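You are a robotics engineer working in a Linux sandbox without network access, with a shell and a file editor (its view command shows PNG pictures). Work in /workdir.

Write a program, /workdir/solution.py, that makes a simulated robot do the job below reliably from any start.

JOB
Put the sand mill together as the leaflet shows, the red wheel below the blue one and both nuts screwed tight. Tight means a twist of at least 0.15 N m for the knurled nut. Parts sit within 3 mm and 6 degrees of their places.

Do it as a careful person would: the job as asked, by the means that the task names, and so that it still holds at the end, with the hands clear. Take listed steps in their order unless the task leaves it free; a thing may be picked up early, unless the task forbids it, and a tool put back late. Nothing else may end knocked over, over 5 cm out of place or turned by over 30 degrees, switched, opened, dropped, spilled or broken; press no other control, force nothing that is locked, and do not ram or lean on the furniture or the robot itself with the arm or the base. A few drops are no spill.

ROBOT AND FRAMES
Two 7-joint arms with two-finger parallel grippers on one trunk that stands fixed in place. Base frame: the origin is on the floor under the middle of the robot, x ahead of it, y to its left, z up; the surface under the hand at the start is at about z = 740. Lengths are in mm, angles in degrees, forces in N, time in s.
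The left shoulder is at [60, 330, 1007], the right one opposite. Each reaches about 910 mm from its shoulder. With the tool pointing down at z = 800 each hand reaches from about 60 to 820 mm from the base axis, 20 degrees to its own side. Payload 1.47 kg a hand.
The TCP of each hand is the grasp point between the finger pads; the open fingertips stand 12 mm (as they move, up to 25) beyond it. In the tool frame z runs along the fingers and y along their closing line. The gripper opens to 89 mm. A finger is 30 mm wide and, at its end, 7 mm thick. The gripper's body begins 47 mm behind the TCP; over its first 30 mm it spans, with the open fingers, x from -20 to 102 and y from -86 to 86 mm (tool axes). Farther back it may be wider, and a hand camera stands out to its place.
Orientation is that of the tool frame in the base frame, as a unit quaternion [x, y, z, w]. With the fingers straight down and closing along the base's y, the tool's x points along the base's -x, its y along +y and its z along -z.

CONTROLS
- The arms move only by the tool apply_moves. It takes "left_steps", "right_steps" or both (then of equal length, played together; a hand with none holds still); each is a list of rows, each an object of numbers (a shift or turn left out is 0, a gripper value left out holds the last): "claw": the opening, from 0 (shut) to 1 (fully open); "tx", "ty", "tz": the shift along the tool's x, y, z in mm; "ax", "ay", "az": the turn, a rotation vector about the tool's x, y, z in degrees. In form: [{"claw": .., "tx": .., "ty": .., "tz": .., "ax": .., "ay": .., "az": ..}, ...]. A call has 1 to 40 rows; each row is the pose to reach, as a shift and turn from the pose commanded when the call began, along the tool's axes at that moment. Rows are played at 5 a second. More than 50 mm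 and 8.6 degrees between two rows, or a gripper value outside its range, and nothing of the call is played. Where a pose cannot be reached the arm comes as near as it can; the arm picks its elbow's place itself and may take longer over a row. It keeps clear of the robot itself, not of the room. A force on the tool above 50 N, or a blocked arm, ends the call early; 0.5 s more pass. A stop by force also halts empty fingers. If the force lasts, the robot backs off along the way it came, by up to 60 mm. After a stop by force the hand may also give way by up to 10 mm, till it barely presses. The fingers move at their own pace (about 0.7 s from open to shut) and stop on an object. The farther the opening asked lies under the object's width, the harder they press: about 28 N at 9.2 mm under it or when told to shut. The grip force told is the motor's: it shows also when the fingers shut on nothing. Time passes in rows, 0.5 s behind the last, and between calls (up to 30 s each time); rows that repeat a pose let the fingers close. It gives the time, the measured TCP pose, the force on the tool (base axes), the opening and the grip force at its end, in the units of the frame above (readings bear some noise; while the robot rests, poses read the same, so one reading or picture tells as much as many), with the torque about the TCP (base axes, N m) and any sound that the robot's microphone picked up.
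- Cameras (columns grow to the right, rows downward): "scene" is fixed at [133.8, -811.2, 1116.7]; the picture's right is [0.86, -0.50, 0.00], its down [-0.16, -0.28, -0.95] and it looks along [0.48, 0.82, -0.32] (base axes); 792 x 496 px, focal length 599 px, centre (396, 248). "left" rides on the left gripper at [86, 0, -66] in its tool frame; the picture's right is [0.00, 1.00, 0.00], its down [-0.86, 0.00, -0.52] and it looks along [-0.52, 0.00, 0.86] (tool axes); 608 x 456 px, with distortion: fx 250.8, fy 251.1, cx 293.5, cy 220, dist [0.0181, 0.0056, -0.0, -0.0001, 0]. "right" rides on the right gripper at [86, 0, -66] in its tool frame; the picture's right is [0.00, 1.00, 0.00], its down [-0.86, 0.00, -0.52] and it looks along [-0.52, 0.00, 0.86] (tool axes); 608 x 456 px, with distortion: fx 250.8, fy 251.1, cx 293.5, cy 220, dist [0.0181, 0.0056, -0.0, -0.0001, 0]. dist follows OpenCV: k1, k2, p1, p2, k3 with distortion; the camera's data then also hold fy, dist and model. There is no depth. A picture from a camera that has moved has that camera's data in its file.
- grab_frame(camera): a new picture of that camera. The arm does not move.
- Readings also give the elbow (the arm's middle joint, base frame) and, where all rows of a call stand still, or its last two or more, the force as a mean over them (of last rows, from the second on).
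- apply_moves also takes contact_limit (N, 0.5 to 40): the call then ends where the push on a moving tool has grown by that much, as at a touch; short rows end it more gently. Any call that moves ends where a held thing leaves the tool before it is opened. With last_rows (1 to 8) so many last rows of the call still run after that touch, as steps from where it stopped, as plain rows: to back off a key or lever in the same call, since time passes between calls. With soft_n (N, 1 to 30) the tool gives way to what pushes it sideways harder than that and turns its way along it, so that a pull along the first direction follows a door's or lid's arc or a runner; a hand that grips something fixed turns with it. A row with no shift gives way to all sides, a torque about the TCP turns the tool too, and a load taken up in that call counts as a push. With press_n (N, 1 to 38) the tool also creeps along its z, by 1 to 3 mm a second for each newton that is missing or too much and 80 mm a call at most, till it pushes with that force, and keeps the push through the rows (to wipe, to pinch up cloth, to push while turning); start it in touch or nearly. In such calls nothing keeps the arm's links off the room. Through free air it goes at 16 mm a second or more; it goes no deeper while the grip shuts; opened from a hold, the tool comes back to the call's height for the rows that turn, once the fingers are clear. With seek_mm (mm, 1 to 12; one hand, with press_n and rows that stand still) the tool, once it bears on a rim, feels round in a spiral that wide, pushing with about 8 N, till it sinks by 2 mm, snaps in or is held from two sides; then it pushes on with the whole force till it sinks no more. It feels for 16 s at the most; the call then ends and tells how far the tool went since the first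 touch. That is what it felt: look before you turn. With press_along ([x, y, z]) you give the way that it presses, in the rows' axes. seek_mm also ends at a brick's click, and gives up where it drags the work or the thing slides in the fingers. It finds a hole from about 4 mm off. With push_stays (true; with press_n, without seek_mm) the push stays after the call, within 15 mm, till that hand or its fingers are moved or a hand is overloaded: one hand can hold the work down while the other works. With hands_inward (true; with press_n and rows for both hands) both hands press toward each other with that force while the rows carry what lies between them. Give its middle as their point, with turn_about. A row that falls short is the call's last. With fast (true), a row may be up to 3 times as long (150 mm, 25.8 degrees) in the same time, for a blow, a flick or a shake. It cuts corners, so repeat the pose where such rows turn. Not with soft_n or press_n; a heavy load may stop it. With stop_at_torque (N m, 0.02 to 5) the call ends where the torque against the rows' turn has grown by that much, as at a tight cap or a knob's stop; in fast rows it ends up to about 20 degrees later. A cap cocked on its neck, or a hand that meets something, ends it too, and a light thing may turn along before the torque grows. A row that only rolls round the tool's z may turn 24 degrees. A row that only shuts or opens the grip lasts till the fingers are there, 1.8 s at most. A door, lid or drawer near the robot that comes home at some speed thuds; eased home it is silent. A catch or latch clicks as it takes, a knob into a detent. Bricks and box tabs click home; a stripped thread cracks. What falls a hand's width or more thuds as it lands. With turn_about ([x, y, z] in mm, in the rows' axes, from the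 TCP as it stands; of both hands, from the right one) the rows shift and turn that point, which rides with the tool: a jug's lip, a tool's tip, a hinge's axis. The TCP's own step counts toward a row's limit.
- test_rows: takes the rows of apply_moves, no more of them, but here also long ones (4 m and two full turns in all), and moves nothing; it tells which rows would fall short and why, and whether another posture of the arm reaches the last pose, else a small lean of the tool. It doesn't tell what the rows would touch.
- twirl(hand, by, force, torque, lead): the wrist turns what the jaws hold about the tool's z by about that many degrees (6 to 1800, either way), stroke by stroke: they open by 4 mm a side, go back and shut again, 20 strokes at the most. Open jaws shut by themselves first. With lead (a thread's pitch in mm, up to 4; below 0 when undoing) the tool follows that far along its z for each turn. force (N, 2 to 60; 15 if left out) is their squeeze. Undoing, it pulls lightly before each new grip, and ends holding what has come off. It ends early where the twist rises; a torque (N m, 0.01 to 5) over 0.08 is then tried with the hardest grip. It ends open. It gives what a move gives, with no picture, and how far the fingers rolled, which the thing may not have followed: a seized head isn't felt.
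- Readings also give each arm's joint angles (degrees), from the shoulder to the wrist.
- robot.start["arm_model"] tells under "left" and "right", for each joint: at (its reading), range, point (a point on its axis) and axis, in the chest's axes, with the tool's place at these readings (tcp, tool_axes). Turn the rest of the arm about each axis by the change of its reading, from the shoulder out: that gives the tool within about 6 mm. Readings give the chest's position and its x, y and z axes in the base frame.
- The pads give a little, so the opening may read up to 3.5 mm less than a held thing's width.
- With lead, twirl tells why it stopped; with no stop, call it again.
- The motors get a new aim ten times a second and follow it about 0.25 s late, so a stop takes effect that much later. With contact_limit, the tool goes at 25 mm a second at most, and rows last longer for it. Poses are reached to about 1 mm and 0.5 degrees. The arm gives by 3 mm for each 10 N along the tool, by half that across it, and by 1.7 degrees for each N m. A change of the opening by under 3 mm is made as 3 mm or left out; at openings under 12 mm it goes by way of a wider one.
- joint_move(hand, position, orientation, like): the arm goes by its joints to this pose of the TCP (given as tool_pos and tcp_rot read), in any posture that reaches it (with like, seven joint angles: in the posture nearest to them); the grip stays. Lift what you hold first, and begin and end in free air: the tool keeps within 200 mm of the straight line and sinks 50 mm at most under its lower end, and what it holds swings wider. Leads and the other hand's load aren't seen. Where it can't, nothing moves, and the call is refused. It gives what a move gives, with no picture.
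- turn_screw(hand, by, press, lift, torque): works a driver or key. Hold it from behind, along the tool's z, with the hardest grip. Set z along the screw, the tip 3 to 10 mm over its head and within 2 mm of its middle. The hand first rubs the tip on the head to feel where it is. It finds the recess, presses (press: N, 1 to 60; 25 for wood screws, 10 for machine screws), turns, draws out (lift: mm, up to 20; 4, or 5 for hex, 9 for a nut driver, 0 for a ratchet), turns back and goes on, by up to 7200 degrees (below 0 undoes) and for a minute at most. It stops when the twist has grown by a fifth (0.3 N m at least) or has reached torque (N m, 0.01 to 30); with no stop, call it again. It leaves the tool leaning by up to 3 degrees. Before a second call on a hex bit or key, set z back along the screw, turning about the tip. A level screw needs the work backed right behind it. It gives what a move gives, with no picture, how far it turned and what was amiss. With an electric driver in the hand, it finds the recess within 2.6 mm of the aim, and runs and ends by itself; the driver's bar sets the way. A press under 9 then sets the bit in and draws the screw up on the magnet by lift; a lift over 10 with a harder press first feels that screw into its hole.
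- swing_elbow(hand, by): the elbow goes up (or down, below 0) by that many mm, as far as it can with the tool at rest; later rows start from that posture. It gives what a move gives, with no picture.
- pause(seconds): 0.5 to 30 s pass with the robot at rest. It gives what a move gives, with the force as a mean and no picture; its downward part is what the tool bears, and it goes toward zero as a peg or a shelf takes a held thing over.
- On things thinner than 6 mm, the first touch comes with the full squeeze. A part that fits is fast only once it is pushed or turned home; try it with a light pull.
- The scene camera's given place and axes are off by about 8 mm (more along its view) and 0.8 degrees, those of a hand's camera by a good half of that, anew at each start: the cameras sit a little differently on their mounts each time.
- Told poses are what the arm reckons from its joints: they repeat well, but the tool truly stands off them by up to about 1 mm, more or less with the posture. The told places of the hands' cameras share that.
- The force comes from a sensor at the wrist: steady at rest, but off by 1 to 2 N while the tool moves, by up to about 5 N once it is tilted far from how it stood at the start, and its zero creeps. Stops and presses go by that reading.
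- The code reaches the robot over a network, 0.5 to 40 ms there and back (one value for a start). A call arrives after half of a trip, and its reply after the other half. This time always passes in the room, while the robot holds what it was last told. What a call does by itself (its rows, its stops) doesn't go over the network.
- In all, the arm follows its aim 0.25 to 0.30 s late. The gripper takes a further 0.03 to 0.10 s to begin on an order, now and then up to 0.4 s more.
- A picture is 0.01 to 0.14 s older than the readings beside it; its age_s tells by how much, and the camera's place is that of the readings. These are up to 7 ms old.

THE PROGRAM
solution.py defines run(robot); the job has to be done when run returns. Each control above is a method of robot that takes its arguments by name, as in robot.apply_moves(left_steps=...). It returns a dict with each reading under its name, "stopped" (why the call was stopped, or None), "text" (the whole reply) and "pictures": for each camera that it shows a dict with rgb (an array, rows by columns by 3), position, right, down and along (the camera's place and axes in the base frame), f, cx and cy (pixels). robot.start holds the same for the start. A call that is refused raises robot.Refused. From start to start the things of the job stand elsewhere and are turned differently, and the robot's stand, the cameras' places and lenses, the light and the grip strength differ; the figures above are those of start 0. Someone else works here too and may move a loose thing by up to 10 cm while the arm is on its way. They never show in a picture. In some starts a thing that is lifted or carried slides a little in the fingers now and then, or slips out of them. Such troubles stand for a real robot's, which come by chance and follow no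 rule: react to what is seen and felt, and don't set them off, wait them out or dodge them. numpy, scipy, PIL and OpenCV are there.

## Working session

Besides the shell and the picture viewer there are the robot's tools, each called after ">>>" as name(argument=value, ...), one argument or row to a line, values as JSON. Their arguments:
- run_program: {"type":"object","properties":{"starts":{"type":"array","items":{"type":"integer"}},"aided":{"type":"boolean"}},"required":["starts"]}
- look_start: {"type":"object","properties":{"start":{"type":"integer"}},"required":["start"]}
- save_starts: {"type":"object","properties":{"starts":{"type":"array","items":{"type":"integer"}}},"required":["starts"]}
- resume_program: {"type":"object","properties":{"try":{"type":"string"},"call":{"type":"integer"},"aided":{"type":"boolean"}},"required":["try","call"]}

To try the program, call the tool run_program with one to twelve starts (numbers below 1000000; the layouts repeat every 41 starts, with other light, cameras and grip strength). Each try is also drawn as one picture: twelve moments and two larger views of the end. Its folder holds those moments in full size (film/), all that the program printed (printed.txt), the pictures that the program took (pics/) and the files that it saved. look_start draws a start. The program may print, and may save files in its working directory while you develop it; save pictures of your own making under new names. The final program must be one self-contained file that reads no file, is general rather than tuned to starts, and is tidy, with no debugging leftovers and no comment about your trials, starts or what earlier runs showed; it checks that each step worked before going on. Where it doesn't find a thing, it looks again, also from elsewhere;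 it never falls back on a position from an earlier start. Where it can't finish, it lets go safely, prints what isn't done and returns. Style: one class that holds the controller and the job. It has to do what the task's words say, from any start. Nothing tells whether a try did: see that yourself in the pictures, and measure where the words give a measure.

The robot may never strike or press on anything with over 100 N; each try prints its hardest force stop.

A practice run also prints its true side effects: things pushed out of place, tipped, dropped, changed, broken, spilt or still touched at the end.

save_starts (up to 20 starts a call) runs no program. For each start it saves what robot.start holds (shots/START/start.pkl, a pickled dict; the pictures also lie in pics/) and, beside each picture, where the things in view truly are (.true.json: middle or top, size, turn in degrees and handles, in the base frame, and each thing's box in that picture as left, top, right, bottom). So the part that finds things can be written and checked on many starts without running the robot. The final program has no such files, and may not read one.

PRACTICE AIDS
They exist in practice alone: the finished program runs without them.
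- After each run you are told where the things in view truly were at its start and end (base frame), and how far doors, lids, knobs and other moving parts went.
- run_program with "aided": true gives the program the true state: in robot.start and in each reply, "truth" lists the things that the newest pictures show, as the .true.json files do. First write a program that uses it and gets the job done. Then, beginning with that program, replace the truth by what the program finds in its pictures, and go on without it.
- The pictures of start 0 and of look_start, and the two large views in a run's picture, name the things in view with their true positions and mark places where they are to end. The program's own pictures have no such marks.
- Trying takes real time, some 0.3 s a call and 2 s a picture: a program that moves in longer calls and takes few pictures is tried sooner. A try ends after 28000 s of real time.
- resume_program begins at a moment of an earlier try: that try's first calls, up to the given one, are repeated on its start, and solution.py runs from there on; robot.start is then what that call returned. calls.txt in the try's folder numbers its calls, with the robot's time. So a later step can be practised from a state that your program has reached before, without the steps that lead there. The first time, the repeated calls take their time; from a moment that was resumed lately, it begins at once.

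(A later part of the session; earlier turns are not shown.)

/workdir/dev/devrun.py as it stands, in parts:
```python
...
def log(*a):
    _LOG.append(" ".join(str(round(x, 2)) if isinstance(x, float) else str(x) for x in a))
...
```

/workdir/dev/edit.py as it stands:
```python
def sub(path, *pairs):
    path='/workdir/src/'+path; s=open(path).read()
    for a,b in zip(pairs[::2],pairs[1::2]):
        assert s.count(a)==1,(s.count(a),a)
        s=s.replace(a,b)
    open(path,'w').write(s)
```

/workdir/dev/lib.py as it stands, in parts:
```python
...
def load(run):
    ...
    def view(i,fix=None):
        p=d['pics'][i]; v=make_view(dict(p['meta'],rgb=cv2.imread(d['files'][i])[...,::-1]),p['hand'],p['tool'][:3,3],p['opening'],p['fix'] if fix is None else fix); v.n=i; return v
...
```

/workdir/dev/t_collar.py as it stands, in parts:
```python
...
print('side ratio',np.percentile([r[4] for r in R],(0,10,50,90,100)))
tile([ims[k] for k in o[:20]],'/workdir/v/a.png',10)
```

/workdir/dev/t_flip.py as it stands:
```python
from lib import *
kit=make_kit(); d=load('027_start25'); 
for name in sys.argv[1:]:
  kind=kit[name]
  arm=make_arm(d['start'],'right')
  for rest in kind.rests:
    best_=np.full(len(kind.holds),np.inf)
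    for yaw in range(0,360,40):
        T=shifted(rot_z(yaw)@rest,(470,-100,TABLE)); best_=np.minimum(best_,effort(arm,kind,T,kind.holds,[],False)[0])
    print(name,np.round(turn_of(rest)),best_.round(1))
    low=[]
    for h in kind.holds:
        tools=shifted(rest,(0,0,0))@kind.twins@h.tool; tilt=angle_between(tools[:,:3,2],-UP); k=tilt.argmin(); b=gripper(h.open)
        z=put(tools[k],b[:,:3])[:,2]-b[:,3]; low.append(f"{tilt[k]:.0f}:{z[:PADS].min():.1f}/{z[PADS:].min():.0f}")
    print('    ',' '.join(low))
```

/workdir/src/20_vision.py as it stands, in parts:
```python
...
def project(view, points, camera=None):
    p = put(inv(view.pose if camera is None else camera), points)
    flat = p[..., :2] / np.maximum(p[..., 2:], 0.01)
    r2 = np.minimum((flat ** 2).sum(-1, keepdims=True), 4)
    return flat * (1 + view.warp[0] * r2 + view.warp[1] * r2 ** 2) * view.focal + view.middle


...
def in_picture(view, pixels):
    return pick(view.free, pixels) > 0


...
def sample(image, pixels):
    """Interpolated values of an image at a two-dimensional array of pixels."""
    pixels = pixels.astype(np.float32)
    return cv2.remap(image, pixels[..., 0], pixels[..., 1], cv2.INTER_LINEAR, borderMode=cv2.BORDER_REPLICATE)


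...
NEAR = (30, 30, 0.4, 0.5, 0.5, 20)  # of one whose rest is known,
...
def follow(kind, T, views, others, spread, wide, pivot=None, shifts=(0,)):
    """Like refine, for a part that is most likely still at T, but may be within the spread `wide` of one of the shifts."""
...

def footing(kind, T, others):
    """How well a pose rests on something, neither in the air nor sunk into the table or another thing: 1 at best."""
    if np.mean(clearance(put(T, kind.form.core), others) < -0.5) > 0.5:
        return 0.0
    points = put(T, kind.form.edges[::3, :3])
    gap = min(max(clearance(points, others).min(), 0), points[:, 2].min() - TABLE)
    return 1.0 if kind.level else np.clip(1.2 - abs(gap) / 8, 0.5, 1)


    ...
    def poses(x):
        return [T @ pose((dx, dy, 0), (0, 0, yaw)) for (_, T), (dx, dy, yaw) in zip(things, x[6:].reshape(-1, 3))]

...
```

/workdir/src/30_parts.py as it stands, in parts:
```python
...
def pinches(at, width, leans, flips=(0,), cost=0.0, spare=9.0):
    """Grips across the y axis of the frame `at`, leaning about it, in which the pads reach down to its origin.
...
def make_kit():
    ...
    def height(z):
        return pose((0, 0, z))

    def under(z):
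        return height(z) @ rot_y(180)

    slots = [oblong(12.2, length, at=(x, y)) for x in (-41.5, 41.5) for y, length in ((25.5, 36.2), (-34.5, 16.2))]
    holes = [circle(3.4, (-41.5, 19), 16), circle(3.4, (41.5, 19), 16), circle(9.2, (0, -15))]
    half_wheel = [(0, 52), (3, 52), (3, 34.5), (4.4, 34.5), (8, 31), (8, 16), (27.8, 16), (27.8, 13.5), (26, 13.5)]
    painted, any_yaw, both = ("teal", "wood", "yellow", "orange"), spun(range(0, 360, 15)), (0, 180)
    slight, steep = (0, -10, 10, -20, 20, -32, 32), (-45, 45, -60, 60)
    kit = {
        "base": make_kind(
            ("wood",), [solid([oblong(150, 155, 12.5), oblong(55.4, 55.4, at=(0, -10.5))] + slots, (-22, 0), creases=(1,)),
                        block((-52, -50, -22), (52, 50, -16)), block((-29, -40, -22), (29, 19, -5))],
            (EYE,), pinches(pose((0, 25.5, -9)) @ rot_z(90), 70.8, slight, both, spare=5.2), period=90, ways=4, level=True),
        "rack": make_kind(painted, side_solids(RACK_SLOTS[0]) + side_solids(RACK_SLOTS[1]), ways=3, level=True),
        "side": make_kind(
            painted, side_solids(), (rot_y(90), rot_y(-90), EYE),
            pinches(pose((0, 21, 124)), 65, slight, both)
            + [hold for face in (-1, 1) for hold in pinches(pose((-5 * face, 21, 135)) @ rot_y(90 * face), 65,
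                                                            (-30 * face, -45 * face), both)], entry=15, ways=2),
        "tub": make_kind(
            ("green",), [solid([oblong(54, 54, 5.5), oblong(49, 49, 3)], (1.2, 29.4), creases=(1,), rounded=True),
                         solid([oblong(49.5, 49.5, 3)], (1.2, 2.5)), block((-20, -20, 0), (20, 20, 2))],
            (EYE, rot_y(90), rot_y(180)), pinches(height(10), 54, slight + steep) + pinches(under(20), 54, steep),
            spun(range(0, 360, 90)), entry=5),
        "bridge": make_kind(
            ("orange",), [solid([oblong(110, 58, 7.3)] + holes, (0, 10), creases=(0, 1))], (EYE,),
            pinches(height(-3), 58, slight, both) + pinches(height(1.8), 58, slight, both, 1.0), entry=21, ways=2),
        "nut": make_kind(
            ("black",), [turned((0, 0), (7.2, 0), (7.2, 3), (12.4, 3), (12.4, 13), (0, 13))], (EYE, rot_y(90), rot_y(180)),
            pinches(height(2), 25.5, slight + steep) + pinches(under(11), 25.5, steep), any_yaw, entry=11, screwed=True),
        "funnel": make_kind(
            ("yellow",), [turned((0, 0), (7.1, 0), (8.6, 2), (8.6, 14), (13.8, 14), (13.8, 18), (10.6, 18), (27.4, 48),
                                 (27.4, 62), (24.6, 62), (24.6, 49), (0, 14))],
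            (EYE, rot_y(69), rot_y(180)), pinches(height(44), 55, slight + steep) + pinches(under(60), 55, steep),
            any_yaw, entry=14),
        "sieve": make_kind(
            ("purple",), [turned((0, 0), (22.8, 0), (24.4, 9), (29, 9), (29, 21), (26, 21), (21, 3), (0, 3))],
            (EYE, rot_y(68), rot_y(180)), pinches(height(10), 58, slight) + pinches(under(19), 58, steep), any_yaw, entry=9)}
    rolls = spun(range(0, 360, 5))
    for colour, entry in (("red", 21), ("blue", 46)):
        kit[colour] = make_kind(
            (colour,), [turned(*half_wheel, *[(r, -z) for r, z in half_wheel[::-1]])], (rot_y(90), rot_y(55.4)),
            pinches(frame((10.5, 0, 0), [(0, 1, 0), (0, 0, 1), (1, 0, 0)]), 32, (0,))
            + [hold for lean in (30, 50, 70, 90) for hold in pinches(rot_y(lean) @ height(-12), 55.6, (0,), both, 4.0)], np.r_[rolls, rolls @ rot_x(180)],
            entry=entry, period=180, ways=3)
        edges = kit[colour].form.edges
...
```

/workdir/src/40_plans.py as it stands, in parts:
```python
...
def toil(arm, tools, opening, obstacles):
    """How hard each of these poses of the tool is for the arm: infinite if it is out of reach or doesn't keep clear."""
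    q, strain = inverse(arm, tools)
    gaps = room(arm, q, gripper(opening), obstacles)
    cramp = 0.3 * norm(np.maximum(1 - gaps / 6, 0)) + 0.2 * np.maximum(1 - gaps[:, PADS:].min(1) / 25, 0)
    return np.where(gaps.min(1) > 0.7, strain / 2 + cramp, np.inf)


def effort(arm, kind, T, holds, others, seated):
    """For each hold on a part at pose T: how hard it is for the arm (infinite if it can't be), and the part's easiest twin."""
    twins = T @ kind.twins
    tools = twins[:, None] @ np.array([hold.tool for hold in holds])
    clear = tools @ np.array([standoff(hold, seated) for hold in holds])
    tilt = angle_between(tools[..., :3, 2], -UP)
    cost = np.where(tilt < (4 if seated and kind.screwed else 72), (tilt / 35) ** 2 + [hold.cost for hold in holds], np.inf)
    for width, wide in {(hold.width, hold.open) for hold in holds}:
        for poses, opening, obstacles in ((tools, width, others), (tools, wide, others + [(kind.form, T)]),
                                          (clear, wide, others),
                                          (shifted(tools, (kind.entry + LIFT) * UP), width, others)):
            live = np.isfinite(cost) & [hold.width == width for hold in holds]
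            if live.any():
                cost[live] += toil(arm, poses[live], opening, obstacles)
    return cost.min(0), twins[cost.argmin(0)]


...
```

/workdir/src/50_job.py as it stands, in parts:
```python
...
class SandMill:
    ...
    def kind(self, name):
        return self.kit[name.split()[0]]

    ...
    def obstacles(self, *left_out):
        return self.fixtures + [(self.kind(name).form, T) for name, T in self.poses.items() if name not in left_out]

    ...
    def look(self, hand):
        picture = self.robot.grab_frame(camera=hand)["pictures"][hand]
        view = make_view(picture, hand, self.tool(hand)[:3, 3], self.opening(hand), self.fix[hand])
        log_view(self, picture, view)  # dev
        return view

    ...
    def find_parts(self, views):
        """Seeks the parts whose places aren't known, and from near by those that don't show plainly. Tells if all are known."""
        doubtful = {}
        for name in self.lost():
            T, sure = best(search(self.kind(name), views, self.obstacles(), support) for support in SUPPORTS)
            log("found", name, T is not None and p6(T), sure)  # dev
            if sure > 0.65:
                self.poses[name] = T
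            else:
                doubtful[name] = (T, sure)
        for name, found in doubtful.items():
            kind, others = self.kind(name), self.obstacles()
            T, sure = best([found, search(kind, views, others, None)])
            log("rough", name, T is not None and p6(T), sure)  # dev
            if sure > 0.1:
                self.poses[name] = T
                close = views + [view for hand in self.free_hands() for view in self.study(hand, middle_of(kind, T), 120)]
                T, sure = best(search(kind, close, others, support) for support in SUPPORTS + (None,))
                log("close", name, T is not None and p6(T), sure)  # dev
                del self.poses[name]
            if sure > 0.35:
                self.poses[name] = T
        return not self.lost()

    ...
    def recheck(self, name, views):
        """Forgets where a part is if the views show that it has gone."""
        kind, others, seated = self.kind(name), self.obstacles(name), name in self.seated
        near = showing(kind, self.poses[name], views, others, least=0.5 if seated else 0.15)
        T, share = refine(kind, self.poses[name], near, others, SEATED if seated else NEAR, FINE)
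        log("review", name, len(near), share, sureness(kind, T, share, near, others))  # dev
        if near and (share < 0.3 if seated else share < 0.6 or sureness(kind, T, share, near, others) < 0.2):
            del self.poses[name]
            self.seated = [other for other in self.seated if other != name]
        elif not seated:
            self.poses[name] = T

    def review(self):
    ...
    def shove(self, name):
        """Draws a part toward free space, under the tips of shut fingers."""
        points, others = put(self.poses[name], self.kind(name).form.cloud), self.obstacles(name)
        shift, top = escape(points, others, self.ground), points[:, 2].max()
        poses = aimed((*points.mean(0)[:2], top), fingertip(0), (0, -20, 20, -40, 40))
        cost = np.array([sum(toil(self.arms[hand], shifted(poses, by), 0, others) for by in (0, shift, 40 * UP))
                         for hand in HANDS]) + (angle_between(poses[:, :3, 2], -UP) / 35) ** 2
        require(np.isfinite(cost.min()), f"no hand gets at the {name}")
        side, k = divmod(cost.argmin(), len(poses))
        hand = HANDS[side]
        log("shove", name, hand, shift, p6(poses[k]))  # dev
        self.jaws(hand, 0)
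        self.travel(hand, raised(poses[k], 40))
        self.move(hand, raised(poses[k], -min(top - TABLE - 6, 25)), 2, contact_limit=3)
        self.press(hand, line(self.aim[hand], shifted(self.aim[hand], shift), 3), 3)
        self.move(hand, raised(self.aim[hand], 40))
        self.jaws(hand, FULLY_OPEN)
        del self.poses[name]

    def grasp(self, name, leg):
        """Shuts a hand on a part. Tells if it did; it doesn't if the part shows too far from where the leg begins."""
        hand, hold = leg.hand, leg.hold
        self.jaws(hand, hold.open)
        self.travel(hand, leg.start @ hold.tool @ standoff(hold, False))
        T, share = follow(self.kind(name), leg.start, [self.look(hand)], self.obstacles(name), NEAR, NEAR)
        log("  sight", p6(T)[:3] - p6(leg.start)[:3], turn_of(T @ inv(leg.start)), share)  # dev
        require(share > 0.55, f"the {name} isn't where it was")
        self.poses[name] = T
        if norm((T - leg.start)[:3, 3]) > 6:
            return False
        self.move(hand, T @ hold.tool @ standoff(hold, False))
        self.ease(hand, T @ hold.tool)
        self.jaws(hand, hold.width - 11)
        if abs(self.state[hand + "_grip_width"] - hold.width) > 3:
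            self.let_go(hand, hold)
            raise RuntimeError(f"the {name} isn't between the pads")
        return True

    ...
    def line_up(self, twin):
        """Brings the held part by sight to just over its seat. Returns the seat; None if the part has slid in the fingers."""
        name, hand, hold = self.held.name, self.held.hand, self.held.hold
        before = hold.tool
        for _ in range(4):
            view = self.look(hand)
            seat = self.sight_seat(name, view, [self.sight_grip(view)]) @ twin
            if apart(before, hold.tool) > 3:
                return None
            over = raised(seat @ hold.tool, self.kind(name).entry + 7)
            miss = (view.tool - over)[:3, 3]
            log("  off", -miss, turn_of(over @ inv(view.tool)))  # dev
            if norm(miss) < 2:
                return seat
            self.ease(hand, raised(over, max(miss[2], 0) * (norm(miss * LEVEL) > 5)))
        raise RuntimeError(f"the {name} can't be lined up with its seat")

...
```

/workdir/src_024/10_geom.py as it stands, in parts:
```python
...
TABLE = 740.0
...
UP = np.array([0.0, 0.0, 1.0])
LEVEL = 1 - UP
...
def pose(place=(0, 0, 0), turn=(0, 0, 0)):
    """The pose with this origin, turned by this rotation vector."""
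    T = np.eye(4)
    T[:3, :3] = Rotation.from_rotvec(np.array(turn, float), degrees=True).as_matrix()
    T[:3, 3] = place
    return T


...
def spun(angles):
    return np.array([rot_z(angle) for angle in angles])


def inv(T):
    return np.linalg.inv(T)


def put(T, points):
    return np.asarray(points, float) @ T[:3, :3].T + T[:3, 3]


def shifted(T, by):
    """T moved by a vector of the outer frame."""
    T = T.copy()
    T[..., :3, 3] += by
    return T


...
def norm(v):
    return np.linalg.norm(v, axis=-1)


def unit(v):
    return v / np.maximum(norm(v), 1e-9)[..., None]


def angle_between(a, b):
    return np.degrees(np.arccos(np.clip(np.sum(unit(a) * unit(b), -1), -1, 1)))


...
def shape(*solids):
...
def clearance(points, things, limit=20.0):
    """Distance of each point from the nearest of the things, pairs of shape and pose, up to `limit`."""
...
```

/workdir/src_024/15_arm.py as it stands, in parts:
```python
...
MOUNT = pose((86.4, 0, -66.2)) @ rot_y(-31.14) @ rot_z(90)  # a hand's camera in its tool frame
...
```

```bash
cd /workdir && cp -r src src_027 && python - <<'E'
import sys; sys.path.insert(0,'dev')
from edit import sub
sub('30_parts.py',
'''    slight, steep = (0, -10, 10, -20, 20, -32, 32), (-45, 45, -60, 60)
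''','''    slight, steep, any_lean = (0, -10, 10, -20, 20, -32, 32), (-45, 45, -60, 60), (0, -20, 20, -45, 45, 60)
''',
'pinches(under(20), 54, steep)','pinches(under(20), 54, any_lean)',
'''            pinches(height(2), 25.5, slight + steep) + pinches(under(11), 25.5, steep), any_yaw, entry=11, screwed=True),
''','''            pinches(height(2), 25.5, slight + steep) + pinches(under(11), 25.5, any_lean)
            + [hold for end in (height(2), under(11)) for hold in pinches(end @ pose((5.5, 0, 0)), 25.5, (66,))],
            any_yaw, entry=11, screwed=True),
''',
'pinches(under(60), 55, steep)','pinches(under(60), 55, any_lean)',
'pinches(under(19), 58, steep)','pinches(under(19), 58, any_lean)')
sub('40_plans.py',
'''def effort(arm, kind, T, holds, others, seated):''',
'''def hidden(tools, points, others):
    """For poses of the tool, whether one of the things stands between its camera and a point that goes with each."""
    sight = np.linspace(points, (tools @ MOUNT)[..., :3, 3], 12)[2:]
    return (clearance(sight.reshape(-1, 3), others) < 6).reshape(sight.shape[:-1]).any(0)


def effort(arm, kind, T, holds, others, seated):''',
'''    for width, wide in {(hold.width''',
'''    if not seated:
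        cost += 3 * hidden(clear, (tools @ (0, 0, 15, 1))[..., :3], others)
    for width, wide in {(hold.width''')
sub('20_vision.py',
'''def footing(kind, T, others):''',
'''def right_way_up(T, view):
    """A nut's pose, turned over if a slanting view shows the other end on top: the wall of its collar is dark."""
    face = put(T, (0, 0, 13 if T[2, 2] > 0 else 3))
    sight = view.pose[:3, 3] - face
    if abs(T[2, 2]) < 0.95 or angle_between(sight, UP) < 25:
        return T
    ways = spun(range(-40, 41, 10))[:, :3, :3] @ unit(sight * LEVEL)
    wall, beside = sample(view.rgb, project(view, face + np.array([7.2 * ways + 1.5 * UP, 10 * ways]))).mean((1, 2))
    log("  collar", wall / beside, angle_between(sight, UP))  # dev
    return T if (wall < 0.9 * beside) == (T[2, 2] < 0) else T @ pose((0, 0, 13), (0, 180, 0))


def footing(kind, T, others):''')
sub('50_job.py',
'''        T, share = follow(self.kind(name), leg.start, [self.look(hand)], self.obstacles(name), NEAR, NEAR)
''','''        view = self.look(hand)
        T, share = follow(self.kind(name), leg.start, [view], self.obstacles(name), NEAR, NEAR)
''',
'''        self.poses[name] = T
        if norm((T - leg.start)[:3, 3]) > 6:''','''        self.poses[name] = T = right_way_up(T, view) if self.kind(name).screwed else T
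        if norm((T - leg.start)[:3, 3]) > 6:''',
'''        cost = np.array([sum(toil(self.arms[hand], shifted(poses, by)''',
'''        poses = shifted(poses, 13 * np.sign(poses[:, 2, :1].round(2)) * poses[:, :3, 0])  # the tips' lower corner touches
        cost = np.array([sum(toil(self.arms[hand], shifted(poses, by)''')
E
python dev/t_flip.py nut; cat dev/t_all.py
```

```text
nut [0. 0. 0.] [1.4 0.9 0.9 0.9 0.9 1.4 1.4 inf 2.2 inf 3.6 inf inf inf inf inf inf 4.3 inf]
     0:2.5/17 10:3.0/17 10:3.0/17 20:3.5/17 20:3.5/17 32:3.7/16 32:3.7/16 45:3.8/-3 45:3.8/14 60:3.5/-37 60:3.5/11 180:-7.0/-320 160:-15.2/-308 160:-15.2/-308 135:-21.5/-247 135:-21.5/-247 120:-22.7/-190 66:3.3/9 114:-22.6/-165
nut [ 0. 90.  0.] [inf inf inf inf inf inf inf inf inf inf inf inf inf inf inf inf inf  1.  1.]
     90:-2.6/-47 80:-5.6/-29 80:-5.6/-87 70:-7.9/-10 70:-7.9/-70 58:-9.2/-1 58:-9.2/-45 45:-7.0/4 45:-7.0/-14 30:-3.4/9 30:-3.4/9 90:-13.9/-42 70:-7.9/-10 70:-7.9/-70 45:-7.0/4 45:-7.0/-14 30:-3.4/9 24:3.7/17 24:3.7/17
nut [  0. 180.   0.] [inf inf inf inf inf inf inf inf inf inf inf 1.4 0.9 0.9 inf 2.2 3.6 inf 4.3]
     180:-7.0/-320 170:-11.4/-318 170:-11.4/-318 160:-15.2/-308 160:-15.2/-308 148:-18.8/-285 148:-18.8/-285 135:-21.5/-247 135:-21.5/-247 120:-22.7/-190 120:-22.7/-190 0:2.5/17 20:3.5/17 20:3.5/17 45:3.8/-3 45:3.8/14 60:3.5/11 114:-22.6/-165 66:3.3/9
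from t_drag import *
names=sys.argv[2].split(',') if len(sys.argv)>2 else None
for s in eval(sys.argv[1]):
    P,fx,arms,ground=world(s); B=P['base']; out=[]; t0=time.time()
    if strain_at(arms,kit,B[None])[0]>=1:
        sh=workplace(arms,kit,B,ground,fx,[(kit[n.split()[0]].form,T) for n,T in P.items() if n!='base']); B=P['base']=shifted(B,sh); out.append(f'drag{int(norm(sh))}')
    for n in STEPS:
        k=kit[n.split()[0]]; O=fx+[(kit[m.split()[0]].form,T) for m,T in P.items() if m!=n]; seat=B@STEPS[n][0]
        if not names or n in names:
            leg=plan(arms,k,P[n],seat,[],O,None,0); tag=''
            for rests in (k.rests[:1],k.rests):
                if leg is None or leg.effort>16: leg=plan(arms,k,P[n],seat,table_stops(k,rests,ground,O),O,None,0); tag+='*'
            if leg is None: out.append(n+' NONE')
            elif tag or leg.effort>9 or names: out.append(f"{n}{tag} {leg.hand[0]} {leg.effort:.0f} t{angle_between((leg.end@leg.hold.tool)[:3,2],-UP):.0f}")
        P[n]=seat
    print(s,' | '.join(out),f'{time.time()-t0:.0f}s',flush=True)
```

```bash
cd /workdir && sed -i 's/pose((5.5, 0, 0)), 25.5, (66,))/pose((4.5, 0, 0)), 25.5, (66,))/' src/30_parts.py && (cd dev && python t_all.py '[0,1,5,8,14,19,21,34]' | cut -c1-200) && sed -i '1s/.*/DROP=("nut 1","nut 2","funnel","sieve")/' dev/x_drop.py && ./build.sh dev/x_drop.py
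```

```text
0 drag45 | nut 1* r 12 t20 10s
1 nut 1* l 12 t10 | nut 2* l 12 t20 12s
5  10s
8  8s
14 drag27 | nut 2* l 12 t10 10s
19  8s
21  9s
34  6s
1864 solution.py
```

>>> run_program(
  starts=[21,30,31,32,33,35,37,38],
)

```text
start 21: the program ran to its end; ended at 713 s after 427 calls; force stops 0; side effects: none; picture: runs/028_start21/film.png
truly, at the start (base frame, mm): mill base middle [555.0, 74.0, 751.0], turned -60.0 degrees; catch tub middle [381.0, -159.0, 755.0], turned 11.0 degrees; mill side middle [592.0, 315.0, 847.0], turned -90.0 degrees; mill side middle [592.0, 245.0, 847.0], turned -90.0 degrees; paddle wheel middle [540.0, 406.0, 768.0], turned 111.0 degrees; paddle wheel middle [403.0, 136.0, 768.0], turned -83.0 degrees; mill bridge middle [520.0, -160.0, 763.0], turned -87.0 degrees; mill funnel middle [650.0, -256.0, 771.0], turned 9.0 degrees; mill sieve middle [373.0, -18.0, 750.0], turned 49.0 degrees; knurled nut middle [634.0, -74.0, 746.0], turned 75.0 degrees; knurled nut middle [608.0, -146.0, 746.0], turned 49.0 degrees
truly, at the end (base frame, mm): mill base middle [551.0, 74.0, 751.0], turned -60.0 degrees; catch tub middle [541.0, 69.0, 772.0], turned -60.0 degrees; mill side middle [571.0, 38.0, 847.0], turned -59.0 degrees; mill side middle [529.0, 109.0, 847.0], turned -60.0 degrees; paddle wheel middle [525.0, 58.0, 824.0], turned -60.0 degrees; paddle wheel middle [562.0, 80.0, 884.0], turned 120.0 degrees; mill bridge middle [566.0, 83.0, 932.0], turned -60.0 degrees; mill funnel middle [650.0, -256.0, 771.0], turned 9.0 degrees; mill sieve middle [373.0, -18.0, 750.0], turned 49.0 degrees; knurled nut middle [371.0, -160.0, 746.0], turned -45.0 degrees; knurled nut middle [608.0, -146.0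, 746.0], turned 49.0 degrees
DROP nut 1 [623.  19. 988.] Setback: the nut 1 fell
Setback: the right hand has no free way
Setback: the right hand has no free way
Setback: the right hand has no free way
Setback: the left hand has no free way
Setback: the left hand has no free way
Setback: the left hand has no free way
Not in place: nut 1, nut 2, funnel, sieve
t 713.3 cpu 155 pics 99

start 30: the program ran to its end; ended at 1507 s after 577 calls; force stops 0; side effects: none; picture: runs/028_start30/film.png
truly, at the start (base frame, mm): mill base middle [528.0, 54.0, 751.0], turned 35.0 degrees; catch tub middle [368.0, -147.0, 755.0], turned 36.0 degrees; mill side middle [542.0, 265.0, 847.0], turned -90.0 degrees; mill side middle [542.0, 195.0, 847.0], turned -90.0 degrees; paddle wheel middle [338.0, 82.0, 768.0], turned -41.0 degrees; paddle wheel middle [554.0, 327.0, 768.0], turned -178.0 degrees; mill bridge middle [471.0, -202.0, 763.0], turned -91.0 degrees; mill funnel middle [602.0, -173.0, 771.0], turned 173.0 degrees; mill sieve middle [380.0, -250.0, 750.0], turned -22.0 degrees; knurled nut middle [568.0, -368.0, 746.0], turned 87.0 degrees; knurled nut middle [631.0, -254.0, 746.0], turned -151.0 degrees
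truly, at the end (base frame, mm): mill base middle [528.0, 54.0, 751.0], turned 35.0 degrees; catch tub middle [535.0, 46.0, 772.0], turned 35.0 degrees; mill side middle [563.0, 76.0, 847.0], turned 35.0 degrees; mill side middle [495.0, 29.0, 847.0], turned 35.0 degrees; paddle wheel middle [546.0, 29.0, 824.0], turned -145.0 degrees; paddle wheel middle [521.0, 64.0, 884.0], turned 35.0 degrees; mill bridge middle [519.0, 67.0, 932.0], turned 35.0 degrees; mill funnel middle [528.0, 55.0, 954.0], turned -84.0 degrees; mill sieve middle [555.0, -108.0, 750.0], turned 151.0 degrees; knurled nut middle [474.0, 59.0, 943.0], turned 87.0 degrees; knurled nut middle [542.0, 106.0, 943.0], turned -54.0 degrees
DROP nut 1 [ 587. -278.  840.] Setback: the nut 1 fell
DROP nut 2 [ 643. -119.  870.] Setback: the nut 2 fell
Setback: the right hand has no free way
DROP funnel [581. -31. 950.] Setback: the funnel fell
DROP sieve [528. -31. 978.] Setback: the sieve fell
Setback: no hand could bring the sieve to its place
Setback: no hand could bring the sieve to its place
Setback: no hand could bring the sieve to its place
Setback: no hand could bring the sieve to its place
Setback: no hand could bring the sieve to its place
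Setback: no hand could bring the sieve to its place
Not in place: sieve
t 1507.4 cpu 327 pics 174

start 31: the program ran to its end; ended at 1590 s after 629 calls; force stops 0; side effects: none; picture: runs/028_start31/film.png
truly, at the start (base frame, mm): mill base middle [555.0, 120.0, 751.0], turned -15.0 degrees; catch tub middle [719.0, -29.0, 755.0], turned 49.0 degrees; mill side middle [642.0, 315.0, 847.0], turned -90.0 degrees; mill side middle [642.0, 245.0, 847.0], turned -90.0 degrees; paddle wheel middle [382.0, 174.0, 768.0], turned 70.0 degrees; paddle wheel middle [398.0, -37.0, 768.0], turned -77.0 degrees; mill bridge middle [570.0, -161.0, 763.0], turned -86.0 degrees; mill funnel middle [726.0, -292.0, 771.0], turned 6.0 degrees; mill sieve middle [487.0, -186.0, 750.0], turned 7.0 degrees; knurled nut middle [641.0, -89.0, 746.0], turned -98.0 degrees; knurled nut middle [744.0, -129.0, 746.0], turned 8.0 degrees
truly, at the end (base frame, mm): 
Setback: the tub isn't where it was
DROP nut 1 [397.  76. 832.] Setback: the nut 1 fell
DROP nut 2 [449.  67. 916.] Setback: the nut 2 fell
DROP funnel [ 716. -169.  897.] Setback: the funnel fell
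DROP sieve [ 532. -114.  866.] Setback: the sieve fell
Setback: no hand could bring the sieve to its place
Setback: no hand could bring the sieve to its place
Setback: no hand could bring the sieve to its place
Setback: no hand could bring the sieve to its place
Setback: no hand could bring the sieve to its place
Setback: no hand could bring the sieve to its place
Not in place: sieve
t 1589.6 cpu 321 pics 187

start 32: the program ran to its end; ended at 1477 s after 649 calls; force stops 0; side effects: none; picture: runs/028_start32/film.png
truly, at the start (base frame, mm): mill base middle [521.0, 60.0, 751.0], turned 92.0 degrees; catch tub middle [681.0, -89.0, 755.0], turned -155.0 degrees; mill side middle [642.0, 365.0, 847.0], turned -90.0 degrees; mill side middle [642.0, 295.0, 847.0], turned -90.0 degrees; paddle wheel middle [411.0, 216.0, 768.0], turned 78.0 degrees; paddle wheel middle [585.0, 466.0, 768.0], turned 17.0 degrees; mill bridge middle [568.0, -146.0, 763.0], turned -83.0 degrees; mill funnel middle [746.0, -235.0, 771.0], turned 123.0 degrees; mill sieve middle [451.0, -268.0, 750.0], turned 66.0 degrees; knurled nut middle [713.0, 5.0, 746.0], turned -51.0 degrees; knurled nut middle [603.0, -360.0, 746.0], turned 43.0 degrees
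truly, at the end (base frame, mm): mill base middle [517.0, 63.0, 751.0], turned 91.0 degrees; mill side middle [518.0, 105.0, 847.0], turned 91.0 degrees; mill side middle [519.0, 21.0, 847.0], turned 92.0 degrees; paddle wheel middle [548.0, 65.0, 824.0], turned 91.0 degrees; paddle wheel middle [505.0, 63.0, 884.0], turned 91.0 degrees; mill bridge middle [501.0, 62.0, 932.0], turned 90.0 degrees; mill funnel middle [746.0, -235.0, 771.0], turned 123.0 degrees; mill sieve middle [451.0, -268.0, 750.0], turned 66.0 degrees; knurled nut middle [483.0, 20.0, 943.0], turned 129.0 degrees
Setback: the tub fell
DROP nut 1 [460. -62. 904.] Setback: the nut 1 fell
DROP nut 2 [ 613. -137.  887.] Setback: the nut 2 fell
Setback: no hand could bring the nut 2 to its place
Setback: the nut 2 can't be found
Setback: the nut 2 can't be found
Setback: the nut 2 can't be found
Setback: the nut 2 can't be found
Setback: the nut 2 can't be found
Not in place: nut 2, funnel, sieve
t 1477.4 cpu 317 pics 225

start 33: the program ran to its end; ended at 1513 s after 656 calls; force stops 0; side effects: none; picture: runs/028_start33/film.png
truly, at the start (base frame, mm): mill base middle [475.0, -22.0, 751.0], turned 140.0 degrees; catch tub middle [396.0, -189.0, 755.0], turned -163.0 degrees; mill side middle [592.0, 265.0, 847.0], turned -90.0 degrees; mill side middle [592.0, 195.0, 847.0], turned -90.0 degrees; paddle wheel middle [551.0, 136.0, 768.0], turned -176.0 degrees; paddle wheel middle [354.0, 159.0, 768.0], turned -24.0 degrees; mill bridge middle [522.0, -215.0, 763.0], turned -91.0 degrees; mill funnel middle [675.0, -230.0, 771.0], turned 63.0 degrees; mill sieve middle [607.0, -414.0, 750.0], turned 9.0 degrees; knurled nut middle [626.0, -100.0, 746.0],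 turned 59.0 degrees; knurled nut middle [630.0, -36.0, 746.0], turned -172.0 degrees
truly, at the end (base frame, mm): mill base middle [475.0, -22.0, 751.0], turned 140.0 degrees; catch tub middle [482.0, -13.0, 772.0], turned -130.0 degrees; mill side middle [443.0, 5.0, 847.0], turned 140.0 degrees; mill side middle [507.0, -47.0, 847.0], turned 140.0 degrees; paddle wheel middle [494.0, 2.0, 824.0], turned 141.0 degrees; paddle wheel middle [467.0, -31.0, 884.0], turned 141.0 degrees; mill bridge middle [464.0, -34.0, 932.0], turned 141.0 degrees; mill funnel middle [473.0, -22.0, 954.0], turned 176.0 degrees; mill sieve middle [474.0, -22.0, 986.0], turned -33.0 degrees; knurled nut middle [420.0, -23.0, 943.0], turned 29.0 degrees; knurled nut middle [484.0, -75.0, 943.0], turned 134.0 degrees
DROP nut 1 [558. -50. 928.] Setback: the nut 1 fell
Setback: the left hand has no free way
Setback: the left hand has no free way
Setback: the nut 1 isn't where it was
DROP nut 2 [571. -59. 890.] Setback: the nut 2 fell
Setback: the left hand has no free way
Setback: the left hand has no free way
DROP funnel [ 597. -109.  940.] Setback: the funnel fell
DROP sieve [ 617. -322.  852.] Setback: the sieve fell
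The sand mill is built, and both nuts are tight.
t 1512.5 cpu 284 pics 175

start 35: the program ran to its end; ended at 1336 s after 573 calls; force stops 0; side effects: none; picture: runs/028_start35/film.png
truly, at the start (base frame, mm): mill base middle [571.0, -1.0, 751.0], turned 79.0 degrees; catch tub middle [368.0, -35.0, 755.0], turned -74.0 degrees; mill side middle [592.0, 215.0, 847.0], turned -90.0 degrees; mill side middle [592.0, 145.0, 847.0], turned -90.0 degrees; paddle wheel middle [370.0, 110.0, 771.0], turned -117.0 degrees; paddle wheel middle [537.0, 293.0, 768.0], turned -169.0 degrees; mill bridge middle [514.0, -251.0, 763.0], turned -90.0 degrees; mill funnel middle [659.0, -229.0, 771.0], turned -85.0 degrees; mill sieve middle [630.0, -420.0, 750.0], turned -102.0 degrees; knurled nut middle [554.0, -128.0, 746.0], turned -70.0 degrees; knurled nut middle [438.0, -212.0, 746.0], turned 81.0 degrees
truly, at the end (base frame, mm): mill base middle [571.0, -1.0, 751.0], turned 79.0 degrees; catch tub middle [581.0, -2.0, 772.0], turned -11.0 degrees; mill side middle [580.0, 40.0, 847.0], turned 79.0 degrees; mill side middle [565.0, -42.0, 847.0], turned 80.0 degrees; paddle wheel middle [601.0, -6.0, 824.0], turned 80.0 degrees; paddle wheel middle [559.0, 2.0, 884.0], turned 79.0 degrees; mill bridge middle [556.0, 3.0, 932.0], turned 78.0 degrees; mill funnel middle [570.0, 0.0, 954.0], turned 66.0 degrees; mill sieve middle [571.0, -1.0, 986.0], turned -65.0 degrees; knurled nut middle [544.0, 47.0, 943.0], turned 42.0 degrees; knurled nut middle [529.0, -35.0, 943.0], turned 136.0 degrees
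Setback: the blue wheel isn't between the pads
DROP nut 1 [515. -92. 946.] Setback: the nut 1 fell
DROP nut 2 [ 563.  -30. 1000.] Setback: the nut 2 fell
DROP funnel [619. -69. 965.] Setback: the funnel fell
DROP sieve [ 636. -135.  958.] Setback: the sieve fell
The sand mill is built, and both nuts are tight.
t 1336.0 cpu 173 pics 158

start 37: the program ran to its end; ended at 1609 s after 613 calls; force stops 0; side effects: none; picture: runs/028_start37/film.png
truly, at the start (base frame, mm): mill base middle [604.0, 20.0, 751.0], turned 155.0 degrees; catch tub middle [775.0, -309.0, 755.0], turned 56.0 degrees; mill side middle [642.0, 265.0, 847.0], turned -90.0 degrees; mill side middle [642.0, 195.0, 847.0], turned -90.0 degrees; paddle wheel middle [540.0, 357.0, 768.0], turned 28.0 degrees; paddle wheel middle [511.0, 240.0, 779.0], turned -90.0 degrees; mill bridge middle [570.0, -210.0, 763.0], turned -87.0 degrees; mill funnel middle [716.0, -197.0, 771.0], turned 150.0 degrees; mill sieve middle [442.0, -117.0, 750.0], turned -27.0 degrees; knurled nut middle [451.0, -212.0, 746.0], turned 155.0 degrees; knurled nut middle [642.0, -165.0, 746.0], turned -121.0 degrees
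truly, at the end (base frame, mm): mill base middle [604.0, 21.0, 751.0], turned 154.0 degrees; catch tub middle [610.0, 31.0, 772.0], turned 64.0 degrees; mill side middle [568.0, 40.0, 847.0], turned 154.0 degrees; mill side middle [642.0, 4.0, 848.0], turned 154.0 degrees; paddle wheel middle [617.0, 48.0, 824.0], turned 154.0 degrees; paddle wheel middle [599.0, 10.0, 884.0], turned -26.0 degrees; mill bridge middle [597.0, 7.0, 932.0], turned 154.0 degrees; mill funnel middle [719.0, -64.0, 759.0], turned -164.0 degrees; mill sieve middle [442.0, -117.0, 750.0], turned -27.0 degrees; knurled nut middle [626.0, -29.0, 943.0], turned 54.0 degrees; knurled nut middle [552.0, 7.0, 943.0], turned -15.0 degrees
DROP nut 1 [ 563. -130.  900.] Setback: the nut 1 fell
DROP nut 2 [587. -32. 993.] Setback: the nut 2 fell
Setback: the left hand has no free way
DROP funnel [ 694. -116.  910.] Setback: the funnel fell
Setback: no hand could bring the funnel to its place
Setback: no hand could bring the funnel to its place
Setback: no hand could bring the funnel to its place
Setback: no hand could bring the funnel to its place
Setback: no hand could bring the funnel to its place
Setback: no hand could bring the funnel to its place
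Not in place: funnel, sieve
t 1609.4 cpu 360 pics 161

start 38: the program ran to its end; ended at 1730 s after 730 calls; force stops 0; side effects: none; picture: runs/028_start38/film.png
truly, at the start (base frame, mm): mill base middle [345.0, 94.0, 751.0], turned -102.0 degrees; catch tub middle [512.0, -440.0, 755.0], turned 21.0 degrees; mill side middle [542.0, 265.0, 847.0], turned -90.0 degrees; mill side middle [542.0, 195.0, 847.0], turned -90.0 degrees; paddle wheel middle [537.0, 102.0, 768.0], turned 30.0 degrees; paddle wheel middle [331.0, -89.0, 768.0], turned -134.0 degrees; mill bridge middle [461.0, -205.0, 763.0], turned -88.0 degrees; mill funnel middle [543.0, -75.0, 771.0], turned 38.0 degrees; mill sieve middle [356.0, -244.0, 750.0], turned 179.0 degrees; knurled nut middle [564.0, 9.0, 746.0], turned -18.0 degrees; knurled nut middle [291.0, -273.0, 746.0], turned -125.0 degrees
truly, at the end (base frame, mm): mill base middle [348.0, 90.0, 751.0], turned -102.0 degrees; catch tub middle [338.0, 91.0, 772.0], turned 78.0 degrees; mill side middle [338.0, 49.0, 847.0], turned -102.0 degrees; mill side middle [355.0, 131.0, 847.0], turned -102.0 degrees; paddle wheel middle [318.0, 95.0, 824.0], turned -102.0 degrees; paddle wheel middle [360.0, 88.0, 884.0], turned -101.0 degrees; mill bridge middle [364.0, 86.0, 932.0], turned -101.0 degrees; mill funnel middle [543.0, -75.0, 771.0], turned 38.0 degrees; mill sieve middle [356.0, -244.0, 750.0], turned 179.0 degrees; knurled nut middle [548.0, -48.0, 753.0], turned 28.0 degrees; knurled nut middle [391.0, 123.0, 943.0], turned -36.0 degrees
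Setback: the tub isn't where it was
Setback: the bridge fell
Setback: something is in the way of the right hand
DROP nut 1 [479.  67. 940.] Setback: the nut 1 fell
Setback: the nut 1 fell
Setback: the left hand has no free way
Setback: the nut 1 fell
Setback: no hand gets at the nut 2
Setback: no hand gets at the nut 2
Setback: no hand gets at the nut 2
Setback: no hand gets at the nut 2
Setback: no hand gets at the nut 2
Setback: no hand gets at the nut 2
Setback: no hand gets at the nut 2
Not in place: nut 2, funnel, sieve
t 1729.8 cpu 459 pics 228
```

```bash
cd /workdir && for s in 21 33 38; do echo == $s; grep -nE "^found (nut|fun|sie)|^rough |^close |^plan (nut|fun|sie)|SETBACK|DROP |shove|collar" runs/028_start$s/log.txt | sed 's/  */ /g; s/\.[0-9]*//g' | awk '/DROP/{f=1} f' | cut -c1-120 | head -28; done
```

```text
== 21
453:DROP nut 1
457:SETBACK the nut 1 has slipped out of the fingers
497:found nut 1 [ 713 -181 752 -73 66 73] 0
498:plan nut 1 right 18 [ 711 -156 769 108 118 -23] [324 128 765 134 -35 87] False
511:plan nut 1 right 15 [ 706 -158 805 107 107 -7] [324 128 765 134 -35 87 ] False
528:SETBACK the right hand has no free way
549:plan nut 1 right 17 [ 470 -380 1130 -76 163 0 ] [324 128 765 134 -35 87 ] False
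566:SETBACK the right hand has no free way
587:plan nut 1 right 8 [ 470 -380 1130 -76 163 0 ] [324 128 765 134 -35 87 ] False
604:SETBACK the right hand has no free way
625:plan nut 1 right 10 [ 470 -380 1130 -76 163 0 ] [ 378 -175 765 -58 -101 -38] False
638:plan nut 1 left 8 [ 370 -160 766 -155 90 0 ] [ 562 129 963 -156 89 0 ] True
646: collar 0 32
647:plan nut 1 left 31 [ 357 -170 765 -133 -36 -86] [ 379 -143 769 143 82 -30] False
662:SETBACK the left hand has no free way
694:plan nut 1 left 30 [ 356 -169 765 -132 -39 -85] [358 126 769 169 29 -36] False
713:SETBACK the left hand has no free way
745:plan nut 1 left 31 [ 356 -169 765 -131 -39 -85] [325 107 769 -53 147 11] False
764:SETBACK the left hand has no free way
== 33
422:DROP nut 1
426:SETBACK the nut 1 has slipped out of the fingers
471:found nut 1 [587 -78 751 -3 177 1] 0
472:plan nut 1 left 34 [587 -77 768 155 68 -23] [329 79 770 -41 155 7] False
480: collar 0 47
488:plan nut 1 left 32 [586 -78 804 152 75 -23] [ 368 -179 770 20 158 -3] False
511:plan nut 1 left 27 [ 354 -188 765 -134 -35 -87] [315 67 769 -53 147 11] False
525:SETBACK the left hand has no free way
557:plan nut 1 left 28 [ 351 -187 765 -138 -28 -89] [ 388 -173 769 169 29 -36] False
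576:SETBACK the left hand has no free way
608:plan nut 1 right 31 [ 360 -164 764 105 -70 68] [ 388 -186 769 -169 29 36] False
616: collar 0 31
624:plan nut 1 right 22 [ 360 -164 800 106 -70 69] [ 388 -186 769 -169 29 35 ] False
636:plan nut 1 right 20 [ 351 -173 769 27 153 -5] [317 92 765 123 -51 80] False
643:SETBACK the nut 1 isn't where it was
685:found nut 1 [ 371 -205 752 -118 17 118] 0
686:plan nut 1 right 20 [ 346 -198 769 23 154 -4] [634 53 765 -72 -95 -47] False
699:plan nut 1 right 16 [ 348 -197 805 24 154 -5] [634 53 766 -72 -95 -47] False
709:plan nut 1 right 8 [630 70 766 173 46 -0 ] [ 483 -75 963 -169 60 0 ] True
716: collar 1 34
724:plan nut 1 right 6 [630 70 802 173 -48 0] [484 -75 963 169 -60 0] True
759:plan nut 2 right 6 [ 626 -100 765 168 -63 0] [ 420 -22 963 -169 61 0 ] True
766: collar 1 34
774:plan nut 2 right 5 [ 626 -98 801 -178 -24 -0] [420 -23 963 169 -61 0] True
776:DROP nut 2
780:SETBACK the nut 2 has slipped out of the fingers
820:found nut 2 [ 696 10 753 -3 -179 0 ] 0
821:plan nut 2 left 28 [688 26 765 110 -66 71] [626 89 769 102 122 -21] False
== 38
612:DROP nut 1
616:SETBACK the nut 1 has slipped out of the fingers
659:found nut 1 [ 727 -652 740 0 -0 1] 0
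684:rough nut 1 [ 291 -264 752 60 -81 82] 0
730:close nut 1 [ 282 -275 756 -101 77 -42] 0
731:plan nut 1 left 23 [ 281 -275 778 23 -169 1] [ 348 -106 769 -169 29 36] False
746:plan nut 1 left 22 [ 280 -275 814 16 -170 1] [532 71 778 147 85 -21] False
750:SETBACK the nut 1 has slipped out of the fingers
789:found nut 1 [ 498 -12 753 1 -179 0 ] 0
800:found nut 2 [ 756 -658 753 -1 179 -0 ] 0
825:rough nut 2 [509 -13 743 56 -64 -72] 0
875:close nut 2 [ 504 -12 755 -7 -131 2] 0
876:plan nut 1 left 29 [498 5 765 87 -85 56] [ 310 -100 769 0 156 0 ] False
883: collar 0 34
891:plan nut 1 left 22 [ 510 1 801 46 -106 30] [348 -93 769 169 29 -35] False
912:plan nut 1 left 18 [ 311 -106 769 -27 153 5] [ 317 -112 765 -123 -51 -80] False
926:plan nut 1 left 17 [ 311 -108 805 -26 153 5] [ 517 57 765 -123 -51 -80] False
942:SETBACK the left hand has no free way
972:found nut 2 [ 779 -672 763 -1 1 -0] 0
997:rough nut 2 [ 383 -619 867 48 19 -40] 0
1026:close nut 2 [ 258 -320 1000 51 99 37] 0
1049:found nut 2 [ 863 -659 752 -77 63 76] 0
1066:rough nut 2 [ 259 -318 1002 -75 87 -53] 0
1107:close nut 2 [540 234 933 126 101 -19] 0
1108:plan nut 1 left 17 [ 470 380 1130 76 163 -0 ] [624 56 765 72 -95 47] False
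1113:SETBACK the nut 1 has slipped out of the fingers
1151:found nut 1 [447 149 753 0 180 0 ] 0
1162:found nut 2 [ 754 -658 737 0 0 0 ] 0
```

```bash
cd /workdir && grep -h REFUSED runs/028_start{21,33,37,30,38}/log.txt | sed 's/  */ /g; s/\.[0-9]*//g' | sort | uniq -c | sort -rn | head -24; sed -n '512,528p' runs/028_start21/log.txt | sed 's/  */ /g; s/\.[0-9]*//g' | cut -c1-110; grep -i refus runs/028_start21/calls.txt | cut -c1-400 | head -3
```

```text
     22 REFUSED [324 128 790 134 -35 87 ] [ 82 47 0 94 -58 84 144]
      8 REFUSED [ 354 -188 941 -133 -35 -87] [ 81 43 0 76 -58 95 125]
      8 REFUSED [ 339 -136 795 -143 82 30] [ 24 -1 0 151 39 39 50]
      8 REFUSED [ 314 -197 787 -131 -39 -85] [ 84 62 0 66 -53 94 136]
      8 REFUSED [ 314 -196 787 -132 -39 -85] [ 84 61 0 67 -54 93 137 ]
      8 REFUSED [ 304 -207 827 -138 -28 -89] [ 86 51 0 79 -59 87 135]
      6 REFUSED [ 626 20 794 -102 122 21] [ 27 41 0 91 33 36 102]
      5 REFUSED [348 -93 794 169 29 -35] [ 47 28 0 108 27 55 49]
      5 REFUSED [ 532 62 791 44 -107 28] [ 9 59 0 71 48 98 -141]
      4 REFUSED [ 517 57 790 -123 -51 -80] [ 53 40 0 107 -70 74 146]
      4 REFUSED [ 354 -188 1011 -133 -35 -87] [ 82 39 0 72 -59 99 119]
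      4 REFUSED [ 314 -195 788 -133 -36 -86] [ 84 59 0 72 -55 90 137]
      3 REFUSED [ 517 57 940 -123 -51 -80] [ 54 22 0 109 -66 80 131]
      3 REFUSED [ 457 -52 791 -123 -51 -80] [ 65 49 0 89 -59 84 142]
      3 REFUSED [ 368 -179 885 20 158 -3] [ 62 20 0 108 -23 39 -115]
      3 REFUSED [ 354 -188 791 -133 -35 -87] [ 80 58 0 74 -58 88 136]
      2 REFUSED [396 38 795 102 122 -21] [ 54 31 0 103 -18 64 -34]
      2 REFUSED [ 311 -213 828 -134 -35 -87] [ 85 58 0 67 -55 94 133]
      1 REFUSED [624 56 790 72 -95 47] [ 6 55 0 79 66 79 -134]
      1 REFUSED [349 -13 835 102 122 -21] [ 55 15 0 119 -18 63 -33]
      1 REFUSED [324 128 880 134 -35 87 ] [ 82 36 0 96 -57 88 137]
      1 REFUSED [ 532 62 941 44 -107 28] [ 8 44 0 72 50 107 -132]
      1 REFUSED [ 532 62 831 44 -107 28] [ 8 54 0 73 48 100 -139]
      1 REFUSED [ 517 57 1010 -123 -51 -80] [ 54 15 0 107 -64 84 124]
 #235 428s cpu92 joint_move r n0 pos[644, -175, 1025] q[24, 34, 0, 61, -22, 93, -69] F[0, 0, -1] M[-0, -0, -0]
REFUSED [324 128 880 134 -35 87 ] [ 82 36 0 96 -57 88 137]
 #236 429s cpu92 joint_move r n0 pos[576, -193, 1115] q[25, 20, 1, 69, -23, 100, -70] F[0, 0, -1] M[-0, 0, -0]
REFUSED [324 128 790 134 -35 87 ] [ 82 47 0 94 -58 84 144]
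 #237 430s cpu92 joint_move r n0 pos[508, -211, 1156] q[26, 6, 2, 80, -22, 103, -69] F[0, 1, -1] M[-0, 0, -0] 
REFUSED [324 128 790 134 -35 87 ] [ 82 47 0 94 -58 84 144]
 #238 431s cpu92 joint_move r n0 pos[441, -229, 1195] q[26, -5, 3, 87, -22, 108, -69] F[0, 0, -1] M[-0, -0, -0
REFUSED [324 128 790 134 -35 87 ] [ 82 47 0 94 -58 84 144]
 #239 432s cpu92 joint_move r n0 pos[373, -247, 1236] q[32, -15, 0, 88, -23, 116, -69] F[0, 0, -1] M[-0, 0, -0
REFUSED [324 128 790 134 -35 87 ] [ 82 47 0 94 -58 84 144]
 #240 433s cpu92 joint_move r n0 pos[305, -264, 1276] q[38, -22, 0, 86, -24, 127, -68] F[-0, 0, -1] M[-0, -0, 
REFUSED [324 128 790 134 -35 87 ] [ 82 47 0 94 -58 84 144]
 #241 434s cpu92 joint_move r n0 pos[237, -283, 1315] q[45, -26, 1, 80, -26, 139, -65] F[0, 0, -1] M[-0, 0, -0
REFUSED [324 128 790 134 -35 87 ] [ 82 47 0 94 -58 84 144]
 #242 435s cpu92 joint_move r n0 pos[237, -282, 1355] q[48, -18, 1, 65, -31, 147, -69] F[0, 0, -1] M[-0, 0, -0
REFUSED [ 324 128 1010 134 -35 87 ] [ 83 25 0 92 -57 97 126]
SETBACK the right hand has no free way
```

```bash
cd /workdir && cat > dev/t_top.py <<'E'
"""t_top.py RUN lo hi : top-down mosaic of the views between calls lo and hi"""
from lib import *
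d=load(sys.argv[1]); lo,hi=int(sys.argv[2]),int(sys.argv[3])
V=[d['view'](i) for i,p in enumerate(d['pics']) if lo<=p['call']<=hi]
g=np.stack(np.meshgrid(np.arange(1100,100,-1.6),np.arange(800,-800,-1.6),[TABLE],indexing='ij'),-1)[:,:,0]
best_=np.full(g.shape[:2],-1.); im=np.zeros(g.shape,np.uint8)
for v in V:
    px=project(v,g); w=in_picture(v,px)*(v.pose[2,3]-TABLE)/norm(g-v.pose[:3,3])*(put(inv(v.pose),g)[...,2]>0)
    m=(w>best_)&(w>0); im[m]=np.clip(sample(v.rgb,px),0,255)[m]; best_[m]=w[m]
for y in range(-800,801,200): cv2.putText(im,str(y),(int((800-y)/1.6),12),0,0.45,(255,0,0))
for x in range(200,1101,200): cv2.putText(im,str(x),(0,int((1100-x)/1.6)),0,0.45,(255,0,0))
cv2.imwrite('/workdir/v/a.png',im[...,::-1])
E
grep -n "look" runs/028_start38/log.txt | awk -F'[#: ]+' '$1>616 && $1<660 {printf "%s ", $2}'; python dev/t_top.py 028_start38 300 340
```

```text
296 298 300 302 304 307 309 311 313 315 
```

```bash
cd /workdir && python dev/t_top.py 028_start38 295 316; sed -n '1,3p' runs/028_start21/calls.txt | cut -c1-200; grep -c . runs/028_start21/calls.txt; grep -h "joints allow\|allow" runs/028_start21/log.txt | head -2 | cut -c1-300; grep -n "joint_move" runs/028_start21/calls.txt | sed -n '130,134p' | cut -c1-250
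```

```text
1 1.1 s apply_moves
2 6.4 s joint_move
3 7.3 s apply_moves
378
325:325 607.1 s joint_move
326:326 608.9 s joint_move
328:328 611.5 s joint_move
330:330 613.3 s joint_move
332:332 619.8 s joint_move
```

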